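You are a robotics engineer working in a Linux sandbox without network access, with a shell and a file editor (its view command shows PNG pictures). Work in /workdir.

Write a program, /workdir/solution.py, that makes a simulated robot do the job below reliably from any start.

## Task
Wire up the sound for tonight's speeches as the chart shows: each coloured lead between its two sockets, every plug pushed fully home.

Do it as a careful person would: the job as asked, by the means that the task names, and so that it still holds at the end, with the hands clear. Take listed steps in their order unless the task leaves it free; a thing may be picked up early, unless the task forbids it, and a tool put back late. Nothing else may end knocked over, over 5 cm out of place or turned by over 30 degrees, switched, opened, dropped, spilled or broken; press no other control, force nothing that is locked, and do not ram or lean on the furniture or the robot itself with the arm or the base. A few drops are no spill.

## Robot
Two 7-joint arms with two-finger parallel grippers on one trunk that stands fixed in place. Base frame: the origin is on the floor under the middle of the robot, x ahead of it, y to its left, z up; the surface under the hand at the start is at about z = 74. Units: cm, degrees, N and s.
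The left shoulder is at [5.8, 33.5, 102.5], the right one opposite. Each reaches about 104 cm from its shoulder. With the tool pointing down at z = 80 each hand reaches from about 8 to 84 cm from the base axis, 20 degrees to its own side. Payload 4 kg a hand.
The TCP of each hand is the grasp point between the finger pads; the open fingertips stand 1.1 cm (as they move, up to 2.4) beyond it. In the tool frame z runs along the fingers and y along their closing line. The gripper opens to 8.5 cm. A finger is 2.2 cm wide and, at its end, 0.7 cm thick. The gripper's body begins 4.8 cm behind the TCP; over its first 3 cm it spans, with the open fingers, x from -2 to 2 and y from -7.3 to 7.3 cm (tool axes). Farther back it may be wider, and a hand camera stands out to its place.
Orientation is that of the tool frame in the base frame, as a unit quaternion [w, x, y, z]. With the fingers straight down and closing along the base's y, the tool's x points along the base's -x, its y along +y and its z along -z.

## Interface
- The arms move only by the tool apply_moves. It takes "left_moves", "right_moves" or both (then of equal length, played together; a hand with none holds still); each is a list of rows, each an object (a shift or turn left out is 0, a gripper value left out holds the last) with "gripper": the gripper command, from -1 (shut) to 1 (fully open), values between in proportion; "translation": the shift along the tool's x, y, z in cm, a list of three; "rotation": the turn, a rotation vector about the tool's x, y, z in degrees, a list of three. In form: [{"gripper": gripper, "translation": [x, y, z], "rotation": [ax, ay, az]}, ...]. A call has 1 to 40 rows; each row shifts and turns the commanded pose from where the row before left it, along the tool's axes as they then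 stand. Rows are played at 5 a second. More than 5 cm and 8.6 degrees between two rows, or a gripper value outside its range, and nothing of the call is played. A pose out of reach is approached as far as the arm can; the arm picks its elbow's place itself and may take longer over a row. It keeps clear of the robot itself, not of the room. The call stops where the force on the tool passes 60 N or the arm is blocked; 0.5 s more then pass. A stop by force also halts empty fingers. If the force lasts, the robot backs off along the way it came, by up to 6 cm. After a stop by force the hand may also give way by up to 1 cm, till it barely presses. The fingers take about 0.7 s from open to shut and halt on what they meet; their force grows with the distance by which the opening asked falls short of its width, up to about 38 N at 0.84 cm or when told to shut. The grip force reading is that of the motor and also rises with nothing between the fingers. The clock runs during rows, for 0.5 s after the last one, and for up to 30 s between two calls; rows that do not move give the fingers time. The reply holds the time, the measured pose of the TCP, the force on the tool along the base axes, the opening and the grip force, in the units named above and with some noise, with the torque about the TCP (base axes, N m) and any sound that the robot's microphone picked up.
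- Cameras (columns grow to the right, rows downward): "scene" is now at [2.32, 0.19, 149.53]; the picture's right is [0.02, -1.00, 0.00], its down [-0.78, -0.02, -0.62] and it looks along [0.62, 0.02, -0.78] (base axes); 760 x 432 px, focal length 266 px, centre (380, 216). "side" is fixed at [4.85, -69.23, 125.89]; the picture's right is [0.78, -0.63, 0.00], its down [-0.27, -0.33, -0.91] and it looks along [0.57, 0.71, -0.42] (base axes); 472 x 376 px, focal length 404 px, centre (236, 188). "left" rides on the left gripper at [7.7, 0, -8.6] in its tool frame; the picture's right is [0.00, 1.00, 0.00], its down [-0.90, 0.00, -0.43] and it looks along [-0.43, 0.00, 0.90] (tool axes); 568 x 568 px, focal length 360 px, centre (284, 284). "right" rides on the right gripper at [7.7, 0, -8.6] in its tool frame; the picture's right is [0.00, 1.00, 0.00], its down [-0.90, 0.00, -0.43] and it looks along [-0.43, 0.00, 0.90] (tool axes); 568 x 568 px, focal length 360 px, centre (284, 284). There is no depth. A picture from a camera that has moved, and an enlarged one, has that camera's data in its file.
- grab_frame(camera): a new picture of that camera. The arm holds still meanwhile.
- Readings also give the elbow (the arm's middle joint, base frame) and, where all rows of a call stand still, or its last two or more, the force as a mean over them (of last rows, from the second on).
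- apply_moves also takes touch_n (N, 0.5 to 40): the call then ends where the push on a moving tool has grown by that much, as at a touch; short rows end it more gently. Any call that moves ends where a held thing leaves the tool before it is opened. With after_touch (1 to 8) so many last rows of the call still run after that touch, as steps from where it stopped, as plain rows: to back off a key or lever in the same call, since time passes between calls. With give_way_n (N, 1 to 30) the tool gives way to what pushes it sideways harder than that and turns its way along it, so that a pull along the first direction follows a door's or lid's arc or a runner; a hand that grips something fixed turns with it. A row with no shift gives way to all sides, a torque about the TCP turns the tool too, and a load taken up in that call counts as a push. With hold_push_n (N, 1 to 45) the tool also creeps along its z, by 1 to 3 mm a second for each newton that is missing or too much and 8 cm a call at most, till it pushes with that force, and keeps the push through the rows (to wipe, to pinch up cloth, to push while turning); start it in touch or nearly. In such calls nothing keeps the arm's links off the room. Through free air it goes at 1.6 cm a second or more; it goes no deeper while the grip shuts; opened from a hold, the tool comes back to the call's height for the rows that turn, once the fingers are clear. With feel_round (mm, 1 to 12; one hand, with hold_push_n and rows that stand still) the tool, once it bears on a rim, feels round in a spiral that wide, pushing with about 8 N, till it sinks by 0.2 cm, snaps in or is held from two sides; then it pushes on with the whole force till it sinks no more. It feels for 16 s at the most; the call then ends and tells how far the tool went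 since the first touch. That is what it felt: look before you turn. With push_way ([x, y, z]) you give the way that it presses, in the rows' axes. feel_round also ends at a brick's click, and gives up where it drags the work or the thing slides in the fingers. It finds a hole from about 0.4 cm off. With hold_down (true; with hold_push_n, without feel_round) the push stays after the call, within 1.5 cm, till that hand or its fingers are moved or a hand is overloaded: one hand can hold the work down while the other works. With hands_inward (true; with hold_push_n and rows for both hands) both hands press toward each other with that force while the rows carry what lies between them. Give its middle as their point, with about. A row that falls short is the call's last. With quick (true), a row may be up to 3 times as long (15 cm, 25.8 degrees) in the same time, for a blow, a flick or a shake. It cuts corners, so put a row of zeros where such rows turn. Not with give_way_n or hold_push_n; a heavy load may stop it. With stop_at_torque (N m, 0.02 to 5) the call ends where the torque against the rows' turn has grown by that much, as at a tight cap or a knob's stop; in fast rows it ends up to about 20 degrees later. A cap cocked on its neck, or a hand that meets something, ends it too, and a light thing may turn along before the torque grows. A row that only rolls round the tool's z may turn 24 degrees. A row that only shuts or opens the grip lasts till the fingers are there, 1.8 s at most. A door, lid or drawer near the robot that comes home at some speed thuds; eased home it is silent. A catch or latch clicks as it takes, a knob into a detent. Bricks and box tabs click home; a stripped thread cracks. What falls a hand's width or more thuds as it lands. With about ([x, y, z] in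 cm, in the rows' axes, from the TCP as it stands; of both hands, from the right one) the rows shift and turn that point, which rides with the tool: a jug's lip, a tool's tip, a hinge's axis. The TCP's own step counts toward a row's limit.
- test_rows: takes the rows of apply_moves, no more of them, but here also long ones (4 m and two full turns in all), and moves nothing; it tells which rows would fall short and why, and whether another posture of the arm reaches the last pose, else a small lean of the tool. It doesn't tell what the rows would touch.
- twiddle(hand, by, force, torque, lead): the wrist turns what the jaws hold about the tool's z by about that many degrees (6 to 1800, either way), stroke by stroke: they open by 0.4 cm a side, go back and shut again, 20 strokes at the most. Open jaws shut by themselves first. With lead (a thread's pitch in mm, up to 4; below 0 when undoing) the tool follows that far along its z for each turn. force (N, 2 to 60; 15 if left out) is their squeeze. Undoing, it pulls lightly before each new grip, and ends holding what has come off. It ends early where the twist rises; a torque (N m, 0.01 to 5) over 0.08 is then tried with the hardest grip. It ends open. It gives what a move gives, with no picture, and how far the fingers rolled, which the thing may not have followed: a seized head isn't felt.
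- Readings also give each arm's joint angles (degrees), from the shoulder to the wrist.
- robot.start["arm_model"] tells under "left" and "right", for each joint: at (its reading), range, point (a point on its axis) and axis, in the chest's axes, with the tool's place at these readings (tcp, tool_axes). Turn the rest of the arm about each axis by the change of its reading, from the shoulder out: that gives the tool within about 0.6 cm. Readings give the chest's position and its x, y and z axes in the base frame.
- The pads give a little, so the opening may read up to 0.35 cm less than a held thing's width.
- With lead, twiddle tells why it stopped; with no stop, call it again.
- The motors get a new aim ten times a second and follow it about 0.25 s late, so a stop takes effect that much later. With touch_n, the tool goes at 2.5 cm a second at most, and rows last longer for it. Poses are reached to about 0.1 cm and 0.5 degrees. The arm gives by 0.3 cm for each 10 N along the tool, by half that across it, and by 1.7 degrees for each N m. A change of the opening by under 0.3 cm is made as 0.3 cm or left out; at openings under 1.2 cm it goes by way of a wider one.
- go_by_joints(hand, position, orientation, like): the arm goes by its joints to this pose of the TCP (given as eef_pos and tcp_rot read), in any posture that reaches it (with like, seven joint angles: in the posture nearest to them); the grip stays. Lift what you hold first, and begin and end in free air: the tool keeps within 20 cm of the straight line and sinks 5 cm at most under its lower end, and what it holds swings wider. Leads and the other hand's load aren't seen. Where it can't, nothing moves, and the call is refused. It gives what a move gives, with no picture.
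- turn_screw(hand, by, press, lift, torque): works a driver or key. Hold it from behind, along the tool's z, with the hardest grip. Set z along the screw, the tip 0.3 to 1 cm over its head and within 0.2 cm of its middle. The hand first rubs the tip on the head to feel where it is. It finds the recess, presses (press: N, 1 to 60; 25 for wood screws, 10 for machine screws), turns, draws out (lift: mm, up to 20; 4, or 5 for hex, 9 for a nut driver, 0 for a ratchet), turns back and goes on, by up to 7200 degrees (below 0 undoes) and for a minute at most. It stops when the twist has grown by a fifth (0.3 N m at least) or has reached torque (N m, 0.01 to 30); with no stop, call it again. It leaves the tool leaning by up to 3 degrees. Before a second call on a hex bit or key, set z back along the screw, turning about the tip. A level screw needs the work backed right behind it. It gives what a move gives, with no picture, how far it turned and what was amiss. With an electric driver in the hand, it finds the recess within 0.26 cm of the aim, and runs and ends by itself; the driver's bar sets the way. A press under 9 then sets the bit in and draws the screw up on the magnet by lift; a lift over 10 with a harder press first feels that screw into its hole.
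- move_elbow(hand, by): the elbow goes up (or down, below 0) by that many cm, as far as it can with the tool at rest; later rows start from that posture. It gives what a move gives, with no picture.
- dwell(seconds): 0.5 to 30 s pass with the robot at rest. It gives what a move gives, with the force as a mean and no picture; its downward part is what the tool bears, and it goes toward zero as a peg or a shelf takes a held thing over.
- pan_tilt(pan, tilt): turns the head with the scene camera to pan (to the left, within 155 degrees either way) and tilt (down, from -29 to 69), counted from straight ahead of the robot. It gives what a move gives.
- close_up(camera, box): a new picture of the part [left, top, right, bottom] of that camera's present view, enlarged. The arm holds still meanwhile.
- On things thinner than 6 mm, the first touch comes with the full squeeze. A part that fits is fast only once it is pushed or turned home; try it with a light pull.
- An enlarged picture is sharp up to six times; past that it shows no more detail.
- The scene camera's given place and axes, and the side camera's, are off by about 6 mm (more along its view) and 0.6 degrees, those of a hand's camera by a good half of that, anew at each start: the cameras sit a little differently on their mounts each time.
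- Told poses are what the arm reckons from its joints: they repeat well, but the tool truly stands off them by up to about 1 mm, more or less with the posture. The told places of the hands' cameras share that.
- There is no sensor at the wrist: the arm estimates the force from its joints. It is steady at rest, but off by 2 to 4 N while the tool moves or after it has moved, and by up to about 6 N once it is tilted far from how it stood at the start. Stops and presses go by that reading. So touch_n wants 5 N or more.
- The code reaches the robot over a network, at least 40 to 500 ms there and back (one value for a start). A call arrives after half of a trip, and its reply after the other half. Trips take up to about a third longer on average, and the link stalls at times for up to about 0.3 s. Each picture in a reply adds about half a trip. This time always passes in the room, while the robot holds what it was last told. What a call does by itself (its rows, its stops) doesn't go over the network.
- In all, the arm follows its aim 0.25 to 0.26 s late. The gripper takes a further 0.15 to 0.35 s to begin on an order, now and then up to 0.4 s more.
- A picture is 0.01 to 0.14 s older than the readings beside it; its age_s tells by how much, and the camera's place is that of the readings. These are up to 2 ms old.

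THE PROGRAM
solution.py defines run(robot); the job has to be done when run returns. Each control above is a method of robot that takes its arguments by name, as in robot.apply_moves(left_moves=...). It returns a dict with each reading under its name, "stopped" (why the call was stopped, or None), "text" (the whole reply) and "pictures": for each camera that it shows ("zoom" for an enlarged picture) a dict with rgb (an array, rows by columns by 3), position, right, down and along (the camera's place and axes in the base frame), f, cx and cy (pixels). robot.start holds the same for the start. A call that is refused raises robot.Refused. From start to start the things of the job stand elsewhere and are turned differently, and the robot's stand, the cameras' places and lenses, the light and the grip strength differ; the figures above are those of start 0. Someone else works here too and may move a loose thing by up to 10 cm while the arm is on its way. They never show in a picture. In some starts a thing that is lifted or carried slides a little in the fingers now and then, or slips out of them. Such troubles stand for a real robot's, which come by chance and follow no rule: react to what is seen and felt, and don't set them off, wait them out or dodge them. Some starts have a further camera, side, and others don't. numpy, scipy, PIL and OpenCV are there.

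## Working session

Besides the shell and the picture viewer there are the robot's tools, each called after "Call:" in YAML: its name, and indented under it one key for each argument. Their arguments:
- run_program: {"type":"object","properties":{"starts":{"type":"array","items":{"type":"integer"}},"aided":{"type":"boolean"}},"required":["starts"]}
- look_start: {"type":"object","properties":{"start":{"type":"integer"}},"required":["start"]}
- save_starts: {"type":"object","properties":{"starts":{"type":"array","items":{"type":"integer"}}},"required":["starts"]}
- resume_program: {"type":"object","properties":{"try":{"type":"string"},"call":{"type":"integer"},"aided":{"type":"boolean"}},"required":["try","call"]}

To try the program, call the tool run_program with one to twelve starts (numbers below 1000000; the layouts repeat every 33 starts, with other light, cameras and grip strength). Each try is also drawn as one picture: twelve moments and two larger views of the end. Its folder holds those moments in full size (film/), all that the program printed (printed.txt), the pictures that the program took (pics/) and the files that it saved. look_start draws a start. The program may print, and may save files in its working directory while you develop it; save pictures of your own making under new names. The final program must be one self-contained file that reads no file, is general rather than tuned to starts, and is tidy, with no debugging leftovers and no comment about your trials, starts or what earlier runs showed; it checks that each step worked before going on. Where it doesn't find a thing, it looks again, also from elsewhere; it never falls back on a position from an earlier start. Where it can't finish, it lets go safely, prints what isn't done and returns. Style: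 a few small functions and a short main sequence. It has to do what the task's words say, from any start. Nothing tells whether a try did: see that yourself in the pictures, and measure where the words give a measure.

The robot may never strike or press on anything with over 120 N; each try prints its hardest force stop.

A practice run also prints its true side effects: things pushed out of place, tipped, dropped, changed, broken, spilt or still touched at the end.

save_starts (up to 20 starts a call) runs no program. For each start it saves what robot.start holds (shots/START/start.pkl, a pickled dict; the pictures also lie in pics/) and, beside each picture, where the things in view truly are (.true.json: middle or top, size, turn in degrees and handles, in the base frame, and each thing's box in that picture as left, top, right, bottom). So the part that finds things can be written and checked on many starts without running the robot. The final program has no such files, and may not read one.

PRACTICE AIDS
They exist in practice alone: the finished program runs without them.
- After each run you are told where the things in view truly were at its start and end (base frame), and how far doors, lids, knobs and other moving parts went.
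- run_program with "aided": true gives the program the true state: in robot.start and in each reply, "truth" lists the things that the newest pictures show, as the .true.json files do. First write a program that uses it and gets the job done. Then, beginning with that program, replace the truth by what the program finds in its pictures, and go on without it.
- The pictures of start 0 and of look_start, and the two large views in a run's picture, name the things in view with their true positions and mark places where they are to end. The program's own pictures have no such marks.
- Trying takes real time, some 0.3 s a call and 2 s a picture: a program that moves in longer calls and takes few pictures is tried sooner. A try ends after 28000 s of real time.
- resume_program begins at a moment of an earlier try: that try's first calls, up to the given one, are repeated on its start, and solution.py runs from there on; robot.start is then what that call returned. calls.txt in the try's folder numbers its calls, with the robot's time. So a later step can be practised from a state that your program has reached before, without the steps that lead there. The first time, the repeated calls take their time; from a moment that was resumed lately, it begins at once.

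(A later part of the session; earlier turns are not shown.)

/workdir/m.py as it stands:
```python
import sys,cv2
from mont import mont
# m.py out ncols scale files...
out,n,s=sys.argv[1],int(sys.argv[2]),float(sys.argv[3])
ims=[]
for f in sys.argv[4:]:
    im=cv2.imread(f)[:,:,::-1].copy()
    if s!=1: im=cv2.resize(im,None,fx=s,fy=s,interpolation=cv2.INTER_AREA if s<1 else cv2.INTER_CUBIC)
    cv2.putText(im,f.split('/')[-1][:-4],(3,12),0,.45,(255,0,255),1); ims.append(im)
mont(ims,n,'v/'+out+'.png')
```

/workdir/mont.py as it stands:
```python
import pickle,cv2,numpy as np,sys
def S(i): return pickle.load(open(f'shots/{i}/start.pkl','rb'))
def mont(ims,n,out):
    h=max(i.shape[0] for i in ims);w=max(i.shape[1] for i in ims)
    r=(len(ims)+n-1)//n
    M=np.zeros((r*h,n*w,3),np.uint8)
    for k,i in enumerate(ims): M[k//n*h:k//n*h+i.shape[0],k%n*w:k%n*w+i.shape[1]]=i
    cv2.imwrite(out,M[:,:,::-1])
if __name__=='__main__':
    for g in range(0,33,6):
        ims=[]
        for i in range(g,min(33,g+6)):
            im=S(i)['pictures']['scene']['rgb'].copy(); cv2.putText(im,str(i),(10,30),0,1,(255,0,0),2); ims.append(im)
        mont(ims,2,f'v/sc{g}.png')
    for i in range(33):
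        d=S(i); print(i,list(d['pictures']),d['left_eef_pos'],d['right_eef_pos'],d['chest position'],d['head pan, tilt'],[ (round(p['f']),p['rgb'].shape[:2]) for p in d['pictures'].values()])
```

```bash
cd /workdir && cat src/c_sockets.py
```

```text
# ---------------------------------------------------------------- sockets and chart

def edge_field(image, blur, floor):
    """Edge directions as complex numbers of twice their angle; a clear edge has length 1."""
    image = cv2.GaussianBlur(image.astype(np.float32), (0, 0), blur)
    slope = (cv2.Sobel(image, cv2.CV_32F, 1, 0) + 1j * cv2.Sobel(image, cv2.CV_32F, 0, 1)) / 8
    return (slope ** 2).mean(2) / ((abs(slope) ** 2).mean(2) + floor ** 2)


def roundness(image, radius):
    """For each pixel, how much of a circle of that radius lies around it (1 at most)."""
    edges = edge_field(image, 1.0, 1.5)
    span = np.arange(-int(radius) - 3, int(radius) + 4)
    offset = np.add.outer(1j * span, span)
    ring = np.exp(-(abs(offset) - radius) ** 2 / 2)
    kernel = ring * np.exp(2j * np.angle(offset)) / ring.sum()
    return sum(cv2.filter2D(part(edges).copy(), -1, part(kernel).copy()) for part in (np.real, np.imag))


def row_of_circles(image, radius):
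    """(row, column) of one circle for each socket, in a nearly level line from left to right."""
    score = np.max([roundness(image, radius * size) for size in (0.88, 1, 1.12)], 0)
    peaks = np.argwhere((score == ndimage.maximum_filter(score, int(2 * radius))) & (score > 0.3))
    peaks = peaks[np.argsort(-score[tuple(peaks.T)])][:80]
    lines = []
    for first in peaks[:20]:
        for slope in np.arange(-0.2, 0.2, 0.004):
            on_line = peaks[abs((peaks - first) @ [1, -slope]) < radius / 2][:SOCKETS]
            if len(on_line) == SOCKETS:
                lines.append((score[tuple(on_line.T)].min(), on_line[np.argsort(on_line[:, 1])]))
    quality, circles = max(lines, key=lambda line: line[0], default=(0, None))
    if quality < 0.6:
        raise Setback("the row of sockets is not in sight")
    return circles


def spot_sockets(head, distance):
    """Rough places of the sockets, from left to right, and the pictures that show them."""
    view = head.picture()
    grid = sheet(X * distance, Z, np.arange(TABLE + 18, TABLE - 12, -0.1), Y, np.arange(60, -60, -0.1))
    pics = [head.close_up(view, part) for part in (grid[:, :620], grid[:, -620:])]
    rays = grid[tuple(row_of_circles(flatten(pics, grid), RING_RADIUS / 0.1).T)] - view["position"]
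    return view["position"] + rays * (TABLE + SOCKET_HEIGHT - view["position"][2]) / rays[:, 2:], pics


def read_chart(head, sockets):
    """The colour that the chart behind the units gives to each socket, from left to right."""
    grid = sheet(sockets.mean(0) + X * 16, Z, np.arange(50, 12, -0.1), Y, np.arange(38, -38, -0.1))
    image = flatten([head.close_up(head.picture(), grid)], grid)
    dots = cv2.blur(image, (7, 7))[tuple(row_of_circles(image, 8.3).T)]
    hue, saturation, _ = cv2.cvtColor((dots / dots[dots.min(1).argmax()])[None], cv2.COLOR_RGB2HSV)[0].T
    tinted = [colour for colour, kind in KINDS.items() if kind.hue]
    colours = ["white" if s < 0.25 else min(tinted, key=lambda colour: hue_gap(h, colour))
               for h, s in zip(hue, saturation)]
    if any(colours.count(colour) != 2 for colour in KINDS):
        raise Setback("the chart could not be read")
    return colours


def hue_gap(hue, colour):
    return abs((hue - KINDS[colour].hue + 180) % 360 - 180)


def find_ring(pic, guess, along, span):
    """The pixel of the middle of a socket's ring near the guess, or None if it is not in full view."""
    steps = np.arange(-span - 1.2, span + 1.2, 0.06)
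    grid = sheet(guess, Z, steps, along, steps)
    score = roundness(flatten([pic], grid), RING_RADIUS / 0.06) * (np.linalg.norm(grid - guess, axis=2) < span)
    middle = grid[np.unravel_index(score.argmax(), score.shape)]
    angles, radii = np.radians(np.arange(0, 360, 5)), RING_RADIUS + np.arange(-0.25, 0.25, 0.005)
    terms = np.c_[np.cos(angles), np.sin(angles), np.cos(2 * angles), np.sin(2 * angles), np.ones(72)]
    spokes = middle + (terms[:, :2] @ [along, Z])[:, None] * radii[:, None]
    change = ndimage.gaussian_filter1d(flatten([pic], spokes), 7, axis=1, order=1)
    rim = radii[np.linalg.norm(change, axis=2).argmax(1)]
    fit = least_squares(lambda c: terms @ c - rim, [0, 0, 0, 0, RING_RADIUS], loss="cauchy", f_scale=0.02)
    if score.max() < 0.5 or np.mean(abs(fit.fun) < 0.06) < 0.75:
        return None
    return project(pic, middle + fit.x[:2] @ [along, Z])


class Bench:
    """The row of units and the table top in front of it."""

    UNIT_HEIGHT, KNOB_HEIGHT, SPEAKER_HEIGHT = 7.0, 9.5, 18.5
    SPEAKER, SPEAKER_HALF_WIDTH = 7, 5.7  # the speaker has the eighth socket from the left

    def __init__(self, sockets, wiring):
        self.sockets, self.wiring = sockets, wiring
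        self.origin = np.r_[sockets.mean(0)[:2], TABLE]
        self.yaw = yaw_of(sockets[0] - sockets[-1]) - 90
        self.inward, self.along = heading(self.yaw), heading(self.yaw + 90)
        self.front_edge, self.ends = 40.0, (-64.0, 64.0)
        self.filled = set()  # sockets with a plug in them
        self.home = set()  # those of them whose plug was found to be fully home
        self.mishaps = []  # places where the fingers have had no luck

    def pair(self, colour):
        """A lead's left and right socket."""
        return [socket for socket in range(SOCKETS) if self.wiring[socket] == colour]

    def tethered(self, colour):
        """Whether a lead is plugged in at one end at least."""
        return not self.filled.isdisjoint(self.pair(colour))

    def outward(self, socket):
        """The way from a lead's other socket to this one."""
        return unit(self.sockets[socket] - self.sockets[self.pair(self.wiring[socket])].mean(0))

    def mishaps_at(self, point):
        return sum(np.linalg.norm(point - place) < 1.5 for place in self.mishaps)

    @contextmanager
    def trying(self, point):
        """Remember a place if what is done there goes wrong."""
        self.mishaps.append(point)
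        yield
        self.mishaps.pop()

    def depth(self, points):
        """Distance in front of the units' faces."""
        return (self.origin - points) @ self.inward

    def margin(self, points):
        """Distance from the table's free edges."""
        across = (points - self.origin) @ self.along
        return np.minimum.reduce([self.front_edge - self.depth(points), across - self.ends[0], self.ends[1] - across])

    def top_view(self, head):
        """The table top as a flat image, its grid and the pictures it was made of."""
        grid = sheet(self.origin + Z * 0.5, -self.inward, np.arange(-6, self.front_edge + 1, CELL),
                     self.along, np.arange(self.ends[1], self.ends[0], -CELL))
        view = head.picture()
        pics = [head.close_up(view, grid[:, max(part[0] - 10, 0):part[-1] + 10])
                for part in np.array_split(np.arange(grid.shape[1]), 2)]
        return flatten(pics, grid), grid, pics

    def find_edges(self, head):
        image, grid, _ = self.top_view(head)
        depth, across = self.depth(grid[:, 0]), (grid[0] - self.origin) @ self.along
        rows, columns = (depth > 3) & (depth < 18), abs(across) < 35
        hsv = cv2.cvtColor(image / np.median(image[rows][:, columns], (0, 1)), cv2.COLOR_RGB2HSV)
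        grey = (hsv[..., 1] < 0.2) & (hsv[..., 2] > 0.35)
        self.front_edge = depth[grey[:, columns].mean(1) > 0.5].max() - 0.9
        self.ends = tuple(across[grey[rows].mean(0) > 0.5][[-1, 0]])

    def blocks(self, points, room=0.3):
        """Whether any of the points comes too near a unit or a plug that sits in its socket."""
        depth, height = self.depth(points) - room, points[:, 2] - TABLE - room
        aside = abs((points[:, None] - self.sockets) @ self.along) - room
        hit = (depth < 0) & (height < self.UNIT_HEIGHT) | (depth < -2) & (height < self.KNOB_HEIGHT) | (depth < -8)
        hit |= (depth < 0.3) & (aside[:, self.SPEAKER] < self.SPEAKER_HALF_WIDTH) & (height < self.SPEAKER_HEIGHT)
        hit |= (depth < 7) & (aside[:, list(self.filled)] < 0.8).any(1) & (height < SOCKET_HEIGHT + 0.7)
        return bool(hit.any())


def fit_camera(pics, bench, free):
    """A camera's mounting error, and the places of the sockets that it saw well, which it may correct if free."""
    sockets = bench.sockets

    def places(guess):
        x, z = guess[6:10].reshape(2, 2) @ [np.ones(SOCKETS), sockets[:, 1] / 100]
        return np.c_[x + sockets[:, 0].mean(), guess[10:] + sockets[:, 1], z + sockets[:, 2].mean()] if free else sockets

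    def sight(guess, span):
        views = [(pic, remounted(pic, guess[:6])) for pic in pics]
        seen = [(pic, socket, find_ring(view, place, bench.along, span)) for pic, view in views
                for socket, place in enumerate(places(guess)) if inset(view, project(view, place)) > 15]
        return [sighting for sighting in seen if sighting[2] is not None]

    def misses(guess):
        at = places(guess)
        return np.array([project(remounted(pic, guess[:6]), at[socket]) - pixel for pic, socket, pixel in sightings])

    best = np.zeros(10 + SOCKETS)
    for span in (2.8, 1.2, 0.4):
        sightings = sight(best, span)
        if len(sightings) < 7:
            raise Setback("the sockets could not be measured")
        for noise in (5 * span, 2 * span):
            best = least_squares(lambda guess: np.r_[misses(guess).ravel() / noise, guess[:6] / 0.6, guess[6:] / 3],
                                 best, loss="cauchy").x
    fitting = Counter(socket for (_, socket, _), miss in zip(sightings, misses(best)) if np.linalg.norm(miss) < 3)
    note("fit", best[:6], len(sightings), dict(fitting), np.median(abs(misses(best))), places(best).T)  #DEV
    return best[:6], {socket: places(best)[socket] for socket, count in fitting.items() if count > 1}


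def measure_sockets(arm, bench):
    """Look at the sockets on this arm's side from several poses, which also calibrates its camera."""
    side = SIDE[arm.name]
    own = bench.sockets[side * bench.sockets[:, 1] > -8]
    middle, outward = (own[0] + own[-1]) / 2, side * (own[0] - own[-1]) / 2
    pics = []
    for depth, aside, height, yaw, tilt in ((14, 0.9, 13, 0, 20), (10, 0.75, 7, 20, 18), (10, 1.05, 7, -35, 18),
                                            (10, 0.5, 13, -65, 0), (9, 0.1, 5, 0, 28), (14, -0.7, 13, -10, 20),
                                            (10, -0.8, 7, 15, 20), (10, -0.1, 13, 65, 0)):
        arm.move(middle - bench.inward * depth + outward * aside + Z * height,
                 attitude(bench.yaw + side * yaw, tilt), gap=8.5)
        pics.append(arm.look())
    arm.park()
    arm.camera.error, arm.sockets = fit_camera(pics, bench, free=True)


def get_bearings(robot, head, arms):
    """Find the units, read the chart and measure the sockets."""
    for pan, tilt, distance in ((0, 45, 65), (0, 42, 75), (5, 47, 55), (-5, 44, 65)):
        try:
            for camera in (head, *(arm.camera for arm in arms)):
                camera.error = np.zeros(6)
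            robot.pan_tilt(pan=pan, tilt=tilt)
            rough, pics = spot_sockets(head, distance)
            wiring = read_chart(head, rough)
            for arm in arms:
                measure_sockets(arm, Bench(rough, wiring))
            places = [[arm.sockets[socket] for arm in arms if socket in arm.sockets] for socket in range(SOCKETS)]
            if not all(places):
                raise Setback("a socket was not measured")
            bench = Bench(np.array([np.mean(seen, 0) for seen in places]), wiring)
            head.error, _ = fit_camera(pics, bench, free=False)
            bench.find_edges(head)
            return bench
        except Setback as setback:
            print(f"Looking again: {setback}.")
    raise Setback("the units and their chart were not found")
```

```bash
cd /workdir && cat src/d_map.py src/e_hand.py src/z_dev.py; cat ed.py s.sh l.sh t10.py
```

```text
# ---------------------------------------------------------------- leads on the table

Plug = namedtuple("Plug", "colour front axis")  # middle of the body's front face; the way the pin points
Cord = namedtuple("Cord", "points way distance")  # places on a cord; way and distance to one of its ends


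def classify(ratio):
    """Lead labels for colours given as a ratio to the bare table's."""
    hue, saturation, value = cv2.split(cv2.cvtColor(ratio.astype(np.float32), cv2.COLOR_RGB2HSV))
    vivid = (ndimage.grey_closing(saturation, 5) > 0.33) & (saturation > 0.15) & (value > 0.45)  # highlights included
    labels = np.zeros(hue.shape, np.uint8)
    for colour, kind in KINDS.items():
        if kind.hue:
            labels[(hue_gap(hue, colour) < 22) & vivid] = LABEL[colour]
        else:
            labels[(ratio.min(2) > 1.14) & (saturation < 0.2)] = LABEL[colour]
    return labels


def bare_table(image, valid):
    """The image as it would be without the leads, shadows included."""
    def smooth(layer):
        return cv2.blur(cv2.blur(layer.astype(np.float32), (21, 21)), (21, 21))

    overall = np.median(image[valid], 0)
    ground = rough = cv2.medianBlur(np.where(valid[..., None], image, overall).astype(np.uint8), 61) + np.float32(0.5)
    for _ in range(3):
        _, saturation, value = cv2.split(cv2.cvtColor(image / ground, cv2.COLOR_RGB2HSV))
        bare = valid & (saturation < 0.12) & (value < 1.12) & (value > 0.75)
        ground = (smooth(image * bare[..., None]) + 0.01 * rough) / (smooth(bare)[..., None] + 0.01)
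    return ground


def patch(start, end, inner, outer, step=0.15):
    """Points along + 1j * across that fill two strips, one on each side of an axis."""
    across = np.linspace(inner, outer, 2 + int((outer - inner) / step))
    return np.add.outer(np.linspace(start, end, 2 + int((end - start) / step)), 1j * np.r_[across, -across]).ravel()


class Map:
    """Which lead covers each cell of a piece of the table, and the plugs that lie there."""

    METAL, UNSEEN = 6, 7

    def __init__(self, bench, image, grid):
        self.grid, self.corner = grid, grid[0, 0]
        self.axes = unit(np.array([grid[1, 0], grid[0, 1]]) - self.corner)
        valid = image.any(2) & (bench.depth(grid) > 0.6) & (bench.margin(grid) > 0.5)
        ground = bare_table(image, valid)
        self.grey = np.median(ground[valid], 0)
        self.labels = np.where(valid, cv2.medianBlur(classify(image / ground), 3), self.UNSEEN)
        self.plugs, self.tall = {}, np.zeros_like(self.labels)
        for colour in reversed(KINDS):  # white comes last, as the other plugs' pins shine white
            self.plugs[colour] = self.find_plugs(colour)
            for plug in self.plugs[colour]:
                pin = self.cells(plug.front, plug.axis, patch(0.1, KINDS[colour].pin + 0.3, 0, 0.4, 0.05))
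                self.labels[pin] = np.where(self.labels[pin] > LABEL["white"], self.labels[pin], self.METAL)
                body = self.cells(plug.front, plug.axis, patch(-BODY - SLEEVE / 2, 0, 0, KINDS[colour].radius, 0.05))
                self.tall[pin] = self.tall[body] = LABEL[colour]

    def flat(self, vector):
        return complex(*(self.axes @ vector))

    def cells(self, origin, axis, shape):
        at = (self.flat(origin - self.corner) + self.flat(axis) * shape) / CELL
        return tuple(np.clip(np.rint(v).astype(int), 0, n - 1) for v, n in zip((at.real, at.imag), self.labels.shape))

    def clutter(self, origin, axis, shape, ignore, metal=True):
        """The share of a patch on which lies anything but the named lead; pins count if metal."""
        harmless = 0, self.UNSEEN, LABEL.get(ignore, 0), 0 if metal else self.METAL
        return 1 - np.isin(self.labels[self.cells(origin, axis, shape)], harmless).mean()

    def find_plugs(self, colour):
        """The plugs of a colour, the clearest first."""
        own = self.labels == LABEL[colour]
        bulk = cv2.blur(own.astype(np.float32), (11, 11))
        fits, plugs = [], []
        while bulk.max() > 0.72 and len(fits) < 6:
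            seed = self.grid[np.unravel_index(bulk.argmax(), bulk.shape)]
            score, plug = self.fit_plug(colour, own, seed)
            fits.append((score, plug))
            bulk[self.cells(plug.front, plug.axis, patch(-BODY - SLEEVE, 0.3, 0, 0.8, 0.05))] = 0
            bulk[self.cells(seed, X, patch(-1, 1, 0, 1, 0.05))] = 0
        for score, plug in sorted(fits, key=lambda fit: -fit[0]):
            if score > 0.55 and own[self.cells(plug.front, plug.axis, patch(-BODY, 0, 0, 0.45))].mean() > 0.5:
                plugs.append(plug)
                own[self.cells(plug.front, plug.axis, patch(-2 * BODY, 0, 0, 0.7, 0.05))] = False
        return plugs

    def fit_plug(self, colour, own, seed):
        """Lay a plug's outline over a thick spot of its colour."""
        radius, half = KINDS[colour].radius, BODY / 2
        outside = cv2.GaussianBlur(own.astype(np.float32), (0, 0), 1.2)
        inside = cv2.GaussianBlur(np.where(own, 1, 0.4 * (self.labels > 0)).astype(np.float32), (0, 0), 1.2)
        zones = [(inside, 0.8, patch(0.1 - half, half - 0.1, 0.1, radius - 0.1, 0.25)),
                 (inside, 0.25, patch(-half - 1.8, -half - 0.3, 0.03, 0.1, 0.25)),
                 (outside, -0.35, patch(-half - 0.8, half, radius + 0.15, radius + 0.35, 0.25)),
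                 (outside, -0.35, patch(half + 0.15, half + 0.8, 0.1, radius, 0.25))]
        place, turn = self.flat(seed - self.corner), 0.0
        for shifts, turns in ((np.arange(-1.5, 1.6, 0.25), np.arange(0, 360, 10)),
                              (np.arange(-0.25, 0.26, 0.05), np.arange(-8, 9, 1))):
            places = (place + np.add.outer(shifts, 1j * shifts)).ravel()
            ways = np.exp(1j * np.radians(turn + turns))
            score = 0
            for layer, weight, shape in zones:
                at = (places[:, None, None] + ways[:, None] * shape) / CELL
                score = score + weight * ndimage.map_coordinates(layer, [at.real, at.imag], order=1).mean(2)
            i, j = np.unravel_index(score.argmax(), score.shape)
            place, turn = places[i], turn + turns[j]
        axis = heading(turn)[:2] @ self.axes
        return score.max(), Plug(colour, self.corner + [place.real, place.imag] @ self.axes + axis * half, axis)

    def cord(self, colour, start):
        """Follow a lead from its place nearest to start, also where other leads cover it."""
        own = self.labels == LABEL[colour]
        cells = np.argwhere(own)
        _, group, count = np.unique(cells // 6 @ [10000, 1], return_inverse=True, return_counts=True)
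        points = np.stack([np.bincount(group, v) / count for v in self.grid[own].T], 1)[count >= 6]
        if len(points) < 8:
            raise Setback(f"the {colour} lead is not in sight")
        near = cdist(points, self.grid[own]) < 0.7
        points = near @ self.grid[own] / near.sum(1, keepdims=True)
        links = minimum_spanning_tree(cdist(points, points) + 1e-6).tocoo()
        hidden = [np.linspace(points[i], points[j], int(2 * gap) + 1)[1:-1]
                  for i, j, gap in zip(links.row, links.col, links.data) if 1 < gap < 6]
        points = np.vstack([points, *hidden])
        gaps = cdist(points, points) + 1e-6
        reach = dijkstra(np.where(gaps < 1.6, gaps, 0), indices=np.linalg.norm(points - start, axis=1).argmin())
        joined = np.isfinite(reach)
        points, reach, gaps = points[joined], reach[joined], gaps[joined][:, joined]
        pull = (gaps < 1.6) * (reach[:, None] - reach)
        return Cord(points, unit(pull @ points - pull.sum(1, keepdims=True) * points), reach)


# ---------------------------------------------------------------- plugs in the fingers and in the sockets

Arc = namedtuple("Arc", "ahead radius first last count")  # part of a circle round an axis, to both sides of its top


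def plug_rims(colour):
    """The rims of a plug that show from behind and above."""
    radius, pin, pin_radius, _ = KINDS[colour]
    return [Arc(-BODY - SLEEVE - 0.02, 0.27, 0, 100, 5), Arc(0.03 - BODY, radius - 0.01, 80, 135, 10),
            Arc(-0.05, radius, 0, 65, 10), Arc(pin - 0.1, pin_radius - 0.035, 0, 70, 5 if pin > 2 else 2)]


def rim_match(pic, arcs, origins, axes, blur):
    """For each pose (origin; axes ahead, aside and up), how well the arcs lie on edges in the picture (1 at most)."""
    ahead, radius, angle = np.array([(arc.ahead, arc.radius, side * angle) for arc in arcs for side in (-1, 1)
                                     for angle in np.radians(np.linspace(arc.first, arc.last, arc.count))]).T
    pixels, onward = (project(pic, origins[:, None] + np.c_[ahead, radius * np.sin(a), radius * np.cos(a)]
                              @ axes.swapaxes(-1, -2)) for a in (angle, angle + 0.01))
    edges = edge_field(np.sqrt(pic["rgb"] + 4.0), blur, 0.06 / blur ** 0.5)
    column, row = np.clip(pixels.astype(int), 0, np.array(edges.shape[::-1]) - 1).T
    return -(edges[row, column].T * np.exp(-2j * np.angle((onward - pixels) @ [1, 1j]))).real.mean(1)


def fit_held_plug(pic, plug):
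    """Shift and tip a plug between the fingers till it fits the picture; both are in the tool's frame."""
    middle, frame = plug.front - plug.axis * BODY / 2, np.c_[plug.axis, Y, np.cross(plug.axis, Y)]
    ray = unit((middle - pic["position"]) * [1, 0, 1])
    best = np.zeros(4)
    for blur, steps, counts in ((3.5, (0.04, 0.2, 0.05, 1.5), (30, 5, 2, 14)),
                                (1.5, (0.01, 0.05, 0.015, 0.3), (5, 6, 4, 7))):
        tries = best + (np.indices(2 * np.array(counts) + 1).reshape(4, -1).T - counts) * steps
        axes = Rotation.from_rotvec(np.outer(tries[:, 3], Y), degrees=True).as_matrix() @ frame
        shifts = tries[:, :3] @ [np.cross(ray, Y), ray, Y]
        fronts = middle + shifts + axes[..., 0] * BODY / 2
        match = rim_match(pic, plug_rims(plug.colour), fronts, axes, blur)
        surprise = np.linalg.norm(np.c_[shifts @ frame, tries[:, 3]] / [0.4, 0.3, 0.06, 1], axis=1)
        choice = (match - 0.08 * np.log1p(surprise)).argmax()
        best = tries[choice]
    note("held", shifts[choice] @ frame, best[3], match[choice])  #DEV
    if match[choice] < 0.4:
        raise Setback(f"the {plug.colour} plug does not sit well in the fingers")
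    return Plug(plug.colour, fronts[choice], axes[choice, :, 0])


def inspect(arm, plug):
    """Measure how the plug sits in the fingers now."""
    view, (position, rotation) = arm.look(), arm.pose()
    area = sheet(plug.front, plug.axis, [-BODY - 2, KINDS[plug.colour].pin + 2], Y, [-1, 1])
    pic = arm.camera.close_up(view, position + area @ rotation.T)
    pic.update({axis: pic[axis] @ rotation for axis in ("right", "down", "along")},
               position=(pic["position"] - position) @ rotation)
    keep("held", pic=pic, plug=tuple(plug), pose=arm.pose(), sockets=arm.sockets)  #DEV
    return fit_held_plug(pic, plug)


def occupied(pics, bench, table, socket):
    """Whether the head camera shows a plug of the right colour sticking out of a socket."""
    plug = sheet(bench.sockets[socket], -bench.inward, np.arange(2, 4.3, 0.1), bench.along, [-0.05, 0.05])
    showing = np.mean(classify(flatten(pics, plug) / table.grey) == LABEL[bench.wiring[socket]])
    return showing > (0.25 if socket in bench.home else 0.7)  # another cord may have come to lie over it


def measure_gap(pic, bench, mouth, colour):
    """Find a socket's ring in a picture, and from there how far the front of its plug stands off."""
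    kind, axes = KINDS[colour], np.c_[bench.inward, bench.along, Z]
    steps = np.arange(-0.35, 0.35, 0.01)
    mouths = sheet(mouth, Z, steps, bench.along, steps).reshape(-1, 3)
    note("ring", mouths[rim_match(pic, [Arc(0, RING_RADIUS, 2, 110, 20)], mouths, axes, 2).argmax()] - mouth, rim_match(pic, [Arc(0, RING_RADIUS, 2, 110, 20)], mouths, axes, 2).max())  #DEV
    mouth = mouths[rim_match(pic, [Arc(0, RING_RADIUS, 2, 110, 20)], mouths, axes, 2).argmax()]
    fronts = sheet(mouth, -bench.inward, np.arange(-0.2, 0.8 * kind.pin, 0.01), bench.along, steps / 3).reshape(-1, 3)
    match = rim_match(pic, [Arc(-0.05, kind.radius, 2, 80, 20)], fronts, axes, 2)
    note("gap", (mouth - fronts[match.argmax()]) @ bench.inward, match.max(), truth(colour))  #DEV
    if match.max() < 0.5:
        raise Setback(f"the {colour} plug did not stay in its socket")
    return (mouth - fronts[match.argmax()]) @ bench.inward


def seat_gap(arm, bench, socket):
    """Measure with the hand camera how far the plug in a socket stands from fully home."""
    mouth, colour = arm.sockets[socket], bench.wiring[socket]
    arm.go(mouth - bench.inward * 5 + Z * 7, attitude(bench.yaw, 15), gap=3.2)
    area = sheet(mouth, -bench.inward, [-2, KINDS[colour].pin + 5], bench.along, [-1, 1])
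    pic = arm.camera.close_up(arm.look(), area)
    keep("seat", pic=pic, mouth=mouth, colour=colour, yaw=bench.yaw)  #DEV
    return measure_gap(pic, bench, mouth, colour)



import pickle as _pickle, time as _time
np.set_printoptions(precision=2, suppress=True, linewidth=200)
_out = open("out.txt", "w"); _log = []; _state = {"n": 0, "tag": "", "truth": None, "t0": _time.time()}
def note(*a):
    print(f"[{_state['n']}]", *[round(float(v), 2) if isinstance(v, (float, np.floating)) else v for v in a], file=_out, flush=True)
def keep(tag, **k): _log.append(dict(k, tag=tag, n=_state["n"], truth=_state["truth"]))
def truth(colour):
    return [(t["centre"], t["yaw"], t["tilt"]) for t in _state["truth"] or [] if t["name"] == colour + " plug"]
def shot(tag, im): cv2.imwrite(f"{_state['n']:04d}_{tag}.jpg", np.clip(im, 0, 255).astype(np.uint8)[:, :, ::-1])
class _Proxy:
    def __init__(s, robot): s._r = robot; s.start = robot.start; s.Refused = robot.Refused
    def __getattr__(s, name):
        def call(**k):
            r = getattr(s._r, name)(**k); _state["n"] += 1
            if r.get("truth"): _state["truth"] = r["truth"]
            if name == "apply_moves":
                h = "left" if "left_moves" in k else "right"
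                R = Rotation.from_quat(np.roll(r[h + "_tcp_rot"], -1)).as_matrix()
                extra = [l[:120] for l in r["text"].split("\n") if not l.startswith(("left", "right", "chest", "head ", "clock", "stopped in", "stops so far"))]
                print(f"   {_state['n']} t{r['clock']} {h[0]} {len(k[h + '_moves'])}r", *[f"{a}={v}" for a, v in k.items() if not isinstance(v, list)], r[h + "_eef_pos"],
                      f"y{yaw_of(-R[:, 0]):.1f} t{np.degrees(np.arcsin(-R[2, 0])):.1f} F", r[h + "_wrist_force"], "g", r[h + "_finger_gap"], "J", *[round(v) for v in r[h + "_joint angles"]],
                      ("STOP " + r["stopped"][15:110]) if r["stopped"] else "", *extra, file=_out, flush=True)
            return r
        return call
_run = run
def run(robot):
    try: _run(_Proxy(robot))
    finally:
        note("END real", round(_time.time() - _state["t0"]))
        _pickle.dump(_log, open("log.pkl", "wb"))
def edit(f,*pairs):
    s=open('/workdir/src/'+f).read()
    for a,b in zip(pairs[::2],pairs[1::2]):
        assert s.count(a)==1,(f,s.count(a),a)
        s=s.replace(a,b)
    open('/workdir/src/'+f,'w').write(s)
def swap(f,start,end,new):
    s=open('/workdir/src/'+f).read(); a=s.index(start); b=s.index(end,a+1) if end else len(s)
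    open('/workdir/src/'+f,'w').write(s[:a]+new+s[b:])
# s.sh run [width] [lines] : short story of a run
grep -E "^\[.*(TASK|SETBACK|rake|relocate|felt|down 0\.[2-9]|down [1-9])|pop|thud|passed|blocked|left the|leaves" /workdir/runs/$1/out.txt | sed 's/74.5 *\]/]/g; s/  */ /g' | cut -c1-${2:-150} | head -${3:-70}
# l.sh run from to [width]
awk -v a=$2 -v b=$3 '{n=$1; gsub(/[\[\]]/,"",n); if (n+0>=a && n+0<=b) print}' /workdir/runs/$1/out.txt | sed 's/  */ /g; s/the force on the tool changed by as much as was asked.*/touch/; s/, / /g' | cut -c1-${4:-150}
# offline: what would the planner do at each logged survey?   t10.py run [from to]
from dv import *
import sys
for f in ('a_head','b_arm','c_sockets','d_map','e_hand','f_moves','g_plan'): exec(open(f'src/{f}.py').read())
np.set_printoptions(precision=1,suppress=True)
def note(*a): print('   ',*[round(float(v),2) if isinstance(v,(float,np.floating)) else v for v in a]); N.append(a)
N=[]
def setup(L):
    b=[e for e in L if e['tag']=='bearings'][0]
    bench=Bench(b['bench']['sockets'],b.get('wiring')); vars(bench).update(b['bench']); bench.mishaps=[]; bench.home=set()
    arms=[]
    for n,(e,s,sh) in zip(SIDE,b['arms']):
        a=Arm.__new__(Arm); a.name,a.sockets,a.shoulder=n,s,sh; a.go=a.shift=lambda *x,**k:None; a.pose=lambda a=a:a.aim; arms.append(a)
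    return bench,arms
def table_of(bench,e):
    class H:
        q=list(e['pics'])
        def picture(s): return None
        def close_up(s,v,p): return s.q.pop(0)
    image,grid,pics=bench.top_view(H()); table=Map(bench,image,grid)
    bench.filled={s for s in range(10) if occupied(pics,bench,table,s)}
    return image,table
def set_down(*a): pass
def pinch(arm,bench,colour,point,way): R=attitude(yaw_of(way)); arm.aim=standing(point,R,0),R
if __name__=='__main__':
  ims=[]
  for spec in sys.argv[1:]:
    run,*sel=spec.split(':')
    L=pickle.load(open(f'runs/{run}/log.pkl','rb')); bench,arms=setup(L)
    for e in L:
        if e['tag']!='survey' or sel and str(e['n']) not in sel: continue
        image,table=table_of(bench,e); im=np.clip(image,0,255).astype(np.uint8).copy()
        px=lambda p:(int(table.flat(p-table.corner).imag/CELL),int(table.flat(p-table.corner).real/CELL))
        if len(bench.filled)==10: continue
        t=time.time(); ends=choose(arms,bench,table,Counter()); end=ends[0]; h=hampered(arms,bench,table,end)
        print(run,e['n'],end.socket,end.plug.colour,end.seen,h,round(crowding(table,end.plug,1.3),2),[round(overhang(bench,table,o)) for o in ends])
        cv2.circle(im,px(end.plug.front),14,(255,0,255),2)
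        if h:
            try: free(arms,bench,table,end)
            except Setback as s: print(s); continue
            if N[-1][0]=='relocate': _,_,hold,_,shift,_,front=N[-1]; cv2.arrowedLine(im,px(hold),px(hold+shift),(0,0,0),2); cv2.circle(im,px(front),8,(0,0,0),2)
            else: cv2.circle(im,px(N[-1][2]),8,(0,255,255),-1)
        cv2.putText(im,f"{run} {e['n']}",(5,330),0,.8,(255,0,255),2); ims.append(cv2.resize(im,(600,180),interpolation=cv2.INTER_AREA))
  mont(ims,3,'v/a.png')
```

```bash
cd /workdir && ls runs | tail -40; ls runs/020*39* | head -30
```

```text
014_start6
015_start0
015_start19
015_start20
015_start21
015_start4
015_start9
016_start0
017_start0
017_start20
018_start0
018_start13
018_start14
018_start17
018_start29
018_start32
019_start34
019_start35
019_start36
019_start38
019_start40
019_start43
019_start44
019_start45
019_start48
019_start49
019_start51
019_start55
020_start34
020_start39
020_start52
020_start54
020_start56
020_start57
020_start58
020_start59
020_start60
020_start61
020_start63
020_start64
0070_top.jpg
0082_top.jpg
0120_top.jpg
0139_top.jpg
0142_top.jpg
0145_top.jpg
0148_top.jpg
0151_top.jpg
0154_top.jpg
0157_top.jpg
0160_top.jpg
0163_top.jpg
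0166_top.jpg
0169_top.jpg
0172_top.jpg
calls.txt
film
film.png
log.pkl
out.txt
pics
printed.txt
solution.py
```

```bash
cd /workdir && sh s.sh 020_start39 200 12; sh l.sh 020_start39 120 139 170; python3 m.py a 1 1.0 runs/020_start39/0070_top.jpg runs/020_start39/0120_top.jpg runs/020_start39/0139_top.jpg
```

```text
[70] TASK 8 green [ 53.83 -37.28 ] -84.08 True None True 0
[70] rake right [ 53.43 -33.09 ] 0 8 0
[82] TASK 0 white [51.64 39.31 ] 94.92 True left False 0
[105] felt [ 0.74 0.04 -0.01] [([57.8, 35.5, 77.2], 96.0, 89), ([52.8, 11.9, 74.6], 34.0, 90)]
[120] TASK 1 white [53.97 10.57 ] -56.08 True left False 0
[127] down 0.27
[129] relocate left [52.78 12.1 ] 1.93 [-17.39 4.66 0. ] 12.22 [36.59 15.23 ]
 133 t243.7 l 8r touch_n=6 [35.24, 17.04, 76.87] y-57.1 t7.9 F [0.3, 1.4, 2.5] g 1.25 J -8 42 -45 133 -105 -25 -42 STOP 8 (left hand): the force on the tool changed by as much as was asked; the comman
[139] SETBACK the blue lead is not in sight
[142] SETBACK the blue lead is not in sight
[145] SETBACK the blue lead is not in sight
[148] SETBACK the blue lead is not in sight
[120] SURVEY [0]
[120] TASK 1 white [53.97 10.57 74.5 ] -56.08 True left False 0
 121 t218.6 l 13r [51.05 8.84 85.5] y-56.2 t-0.4 F [0.6 1.6 0.3] g 6.0 J -2 53 -58 87 -133 -67 -8 
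[123] pick [52.91 11.89 74.6 ] -57.0 0.01 0.08 [([58.0 35.5 77.2] 97.0 89) ([52.8 11.9 74.6] 35.0 90)]
 124 t221.8 l 2r [52.68 12.3 82.54] y-57.2 t8.0 F [-0.1 -0.9 0.2] g 1.75 J -12 53 -58 97 -128 -53 -6 
 125 t224.3 l 5r touch_n=8 [52.66 12.37 78.24] y-57.2 t8.0 F [-0.5 1.5 0.9] g 1.75 J -11 57 -55 99 -123 -48 -10 
 126 t225.2 l 1r [52.67 12.36 78.42] y-57.1 t7.9 F [0.7 1.6 -0.9] g 1.75 J -11 56 -55 99 -123 -48 -10 
 127 t227.8 l 9r touch_n=6 [52.61 12.38 76.85] y-57.1 t7.9 F [0.2 0.4 2.7] g 1.79 J -10 58 -53 99 -122 -47 -11 STOP 9 (left hand): touch
[127] down 0.27
 128 t228.8 l 1r [52.61 12.39 76.88] y-57.1 t7.9 F [0.2 0.0 1.7] g 1.75 J -10 58 -53 99 -122 -47 -11 
 129 t230.3 l 1r [52.61 12.37 76.93] y-57.1 t7.9 F [0.3 -0.3 1.4] g 1.25 J -10 58 -53 99 -122 -47 -11 
[129] relocate left [52.78 12.1 74.5 ] 1.93 [-17.39 4.66 0. ] 12.22 [36.59 15.23 74.5 ]
 130 t234.1 l 2r touch_n=10 [48.65 18.01 79.43] y-57.1 t8.0 F [1.4 0.6 -0.9] g 1.25 J -19 51 -56 110 -123 -44 -10 
 131 t240.3 l 4r touch_n=10 [35.22 17.03 79.34] y-57.2 t8.0 F [2.0 -0.5 -1.2] g 1.25 J -12 40 -52 132 -114 -29 -34 
 132 t241.2 l 1r touch_n=8 [35.24 17.04 79.33] y-57.1 t7.9 F [1.6 -0.1 -1.8] g 1.25 J -12 40 -52 132 -114 -29 -34 
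 133 t243.7 l 8r touch_n=6 [35.24 17.04 76.87] y-57.1 t7.9 F [0.3 1.4 2.5] g 1.25 J -8 42 -45 133 -105 -25 -42 STOP 8 (left hand): touch
 134 t245.0 l 1r [35.24 17.04 76.87] y-57.1 t7.9 F [0.6 1.3 1.8] g 2.58 J -8 42 -45 133 -105 -25 -42 
 135 t251.8 l 4r touch_n=8 [35.17 17.06 92.08] y-57.1 t7.9 F [0.0 -0.1 -2.6] g 2.58 J -34 32 -82 122 -141 -51 -12 
 136 t255.3 l 10r [37.92 54.84 94.1] y0.1 t0.3 F [1.3 0.3 0.5] g 2.58 J -82 37 -74 105 -141 -68 -5 
[139] SURVEY [0]
[139] SETBACK the blue lead is not in sight
```

View /workdir/v/a.png

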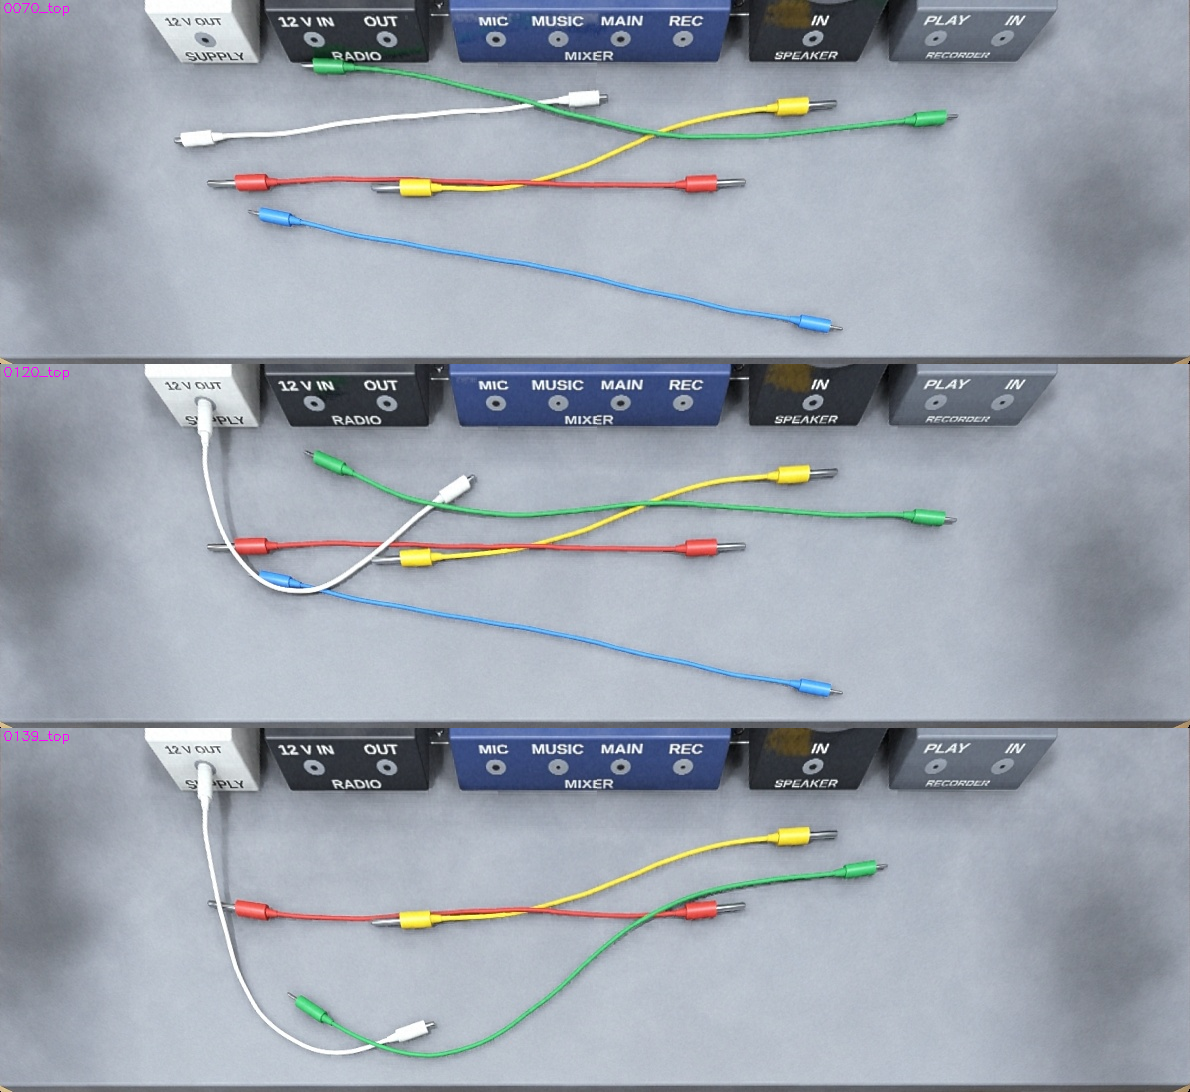

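```bash
cd /workdir && grep -n "held\|SETBACK" runs/020_start60/out.txt | cut -c1-120 | head -20; grep -h "\] held" runs/0{18,19,20}_*/out.txt | sed 's/[][]/ /g' | awk '{printf "%s %s %s %s %s\n",$3,$4,$5,$6,$7}' | sort -k5 -n | head -24 | paste - - -; grep -h "\] held" runs/0{18,19,20}_*/out.txt | wc -l; grep -h "\] held" runs/0{18,19,20}_*/out.txt | sed 's/[][]/ /g' | awk '($6>3||$6<-3){printf "%s %s %s %s %s\n",$3,$4,$5,$6,$7}'
```

```text
51:[85] held [ 0.03 -0.09 -0.18] 9.0 0.64
59:   91 t157.2 l 3r feel_round=3 hold_push_n=10 [56.63, 30.56, 78.72] y-0.4 t16.4 F [-0.3, -0.3, -0.7] g 1.18 J -17 43 
93:[124] SETBACK the white plug does not go fully home
117:[150] held [-0.1  -0.07 -0.03] 1.5 0.61
155:[188] held [ 0.06 -0.1  -0.01] 0.0 0.82
194:[227] held [ 0.13 -0.12 -0.01] 0.3 0.94
255:[289] held [ 0.12 -0.09 -0.02] 0.6 0.92
311:[346] held [-0.06 -0.03  0.01] 0.6 0.88
379:[415] held [ 0.06 -0.05 -0.01] 0.3 0.91
428:[465] held [ 0.08 -0.01  0.01] -0.3 0.88
462:[500] held [ 0.12 -0.05 -0.02] 0.0 0.87
496:[535] held [-0.01 -0.03 -0.01] 0.0 0.92
537:[577] held [ 0.13 -0.05 -0.01] 0.0 0.9
543:   581 t922.5 r 3r feel_round=3 hold_push_n=10 [57.33, -3.5, 79.18] y0.1 t7.5 F [-0.9, -0.4, -0.4] g 1.18 J 11 57 -4
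-0.06 0.07 0.01 0.0 0.54	-0.1 -0.07 -0.03 1.5 0.61	0.15 0.05 0. -1.8 0.61
0.42 0.07 0.05 -2.1 0.63	0.03 -0.09 -0.18 9.0 0.64	-0.13 -0.05 0.01 0.3 0.65
0.08 0.01 -0.06 -0.3 0.65	-0.01 -0.1 -0.09 0.3 0.66	-0.06 0. 0.01 -0.3 0.67
-0. -0.01 -0.07 0.3 0.68	0.01 0.03 0.01 -0.3 0.68	0.03 -0.01 -0.11 1.8 0.68
-0.07 -0.01 0.14 0.6 0.7	0.13 0.05 -0.01 0.0 0.7	0.01 -0.05 0.01 -0.3 0.71
-0.03 -0.01 -0.03 2.4 0.72	0.01 -0.05 0.01 -0.3 0.72	-0.01 0. -0.01 0.0 0.73
-0.07 -0.02 0. 0.0 0.73	0. 0.05 0.07 -0.9 0.73	0.01 0.03 0.01 0.0 0.73
0.08 0. 0.01 0.0 0.73	-0.03 0. 0.04 0.0 0.74	0.01 0.03 0.01 0.0 0.74
281
0.16 -0.07 0.29 3.6 0.83
0.1 0.01 -0.11 3.6 0.91
0.23 0. -0.12 -4.8 0.83
0.18 -0.03 0.03 -3.3 0.74
-0.3 -0.04 0.2 6.6 0.81
0.13 0.03 -0.01 -3.9 0.87
0.03 -0.09 -0.18 9.0 0.64
0.17 0.05 0.02 4.8 0.79
```

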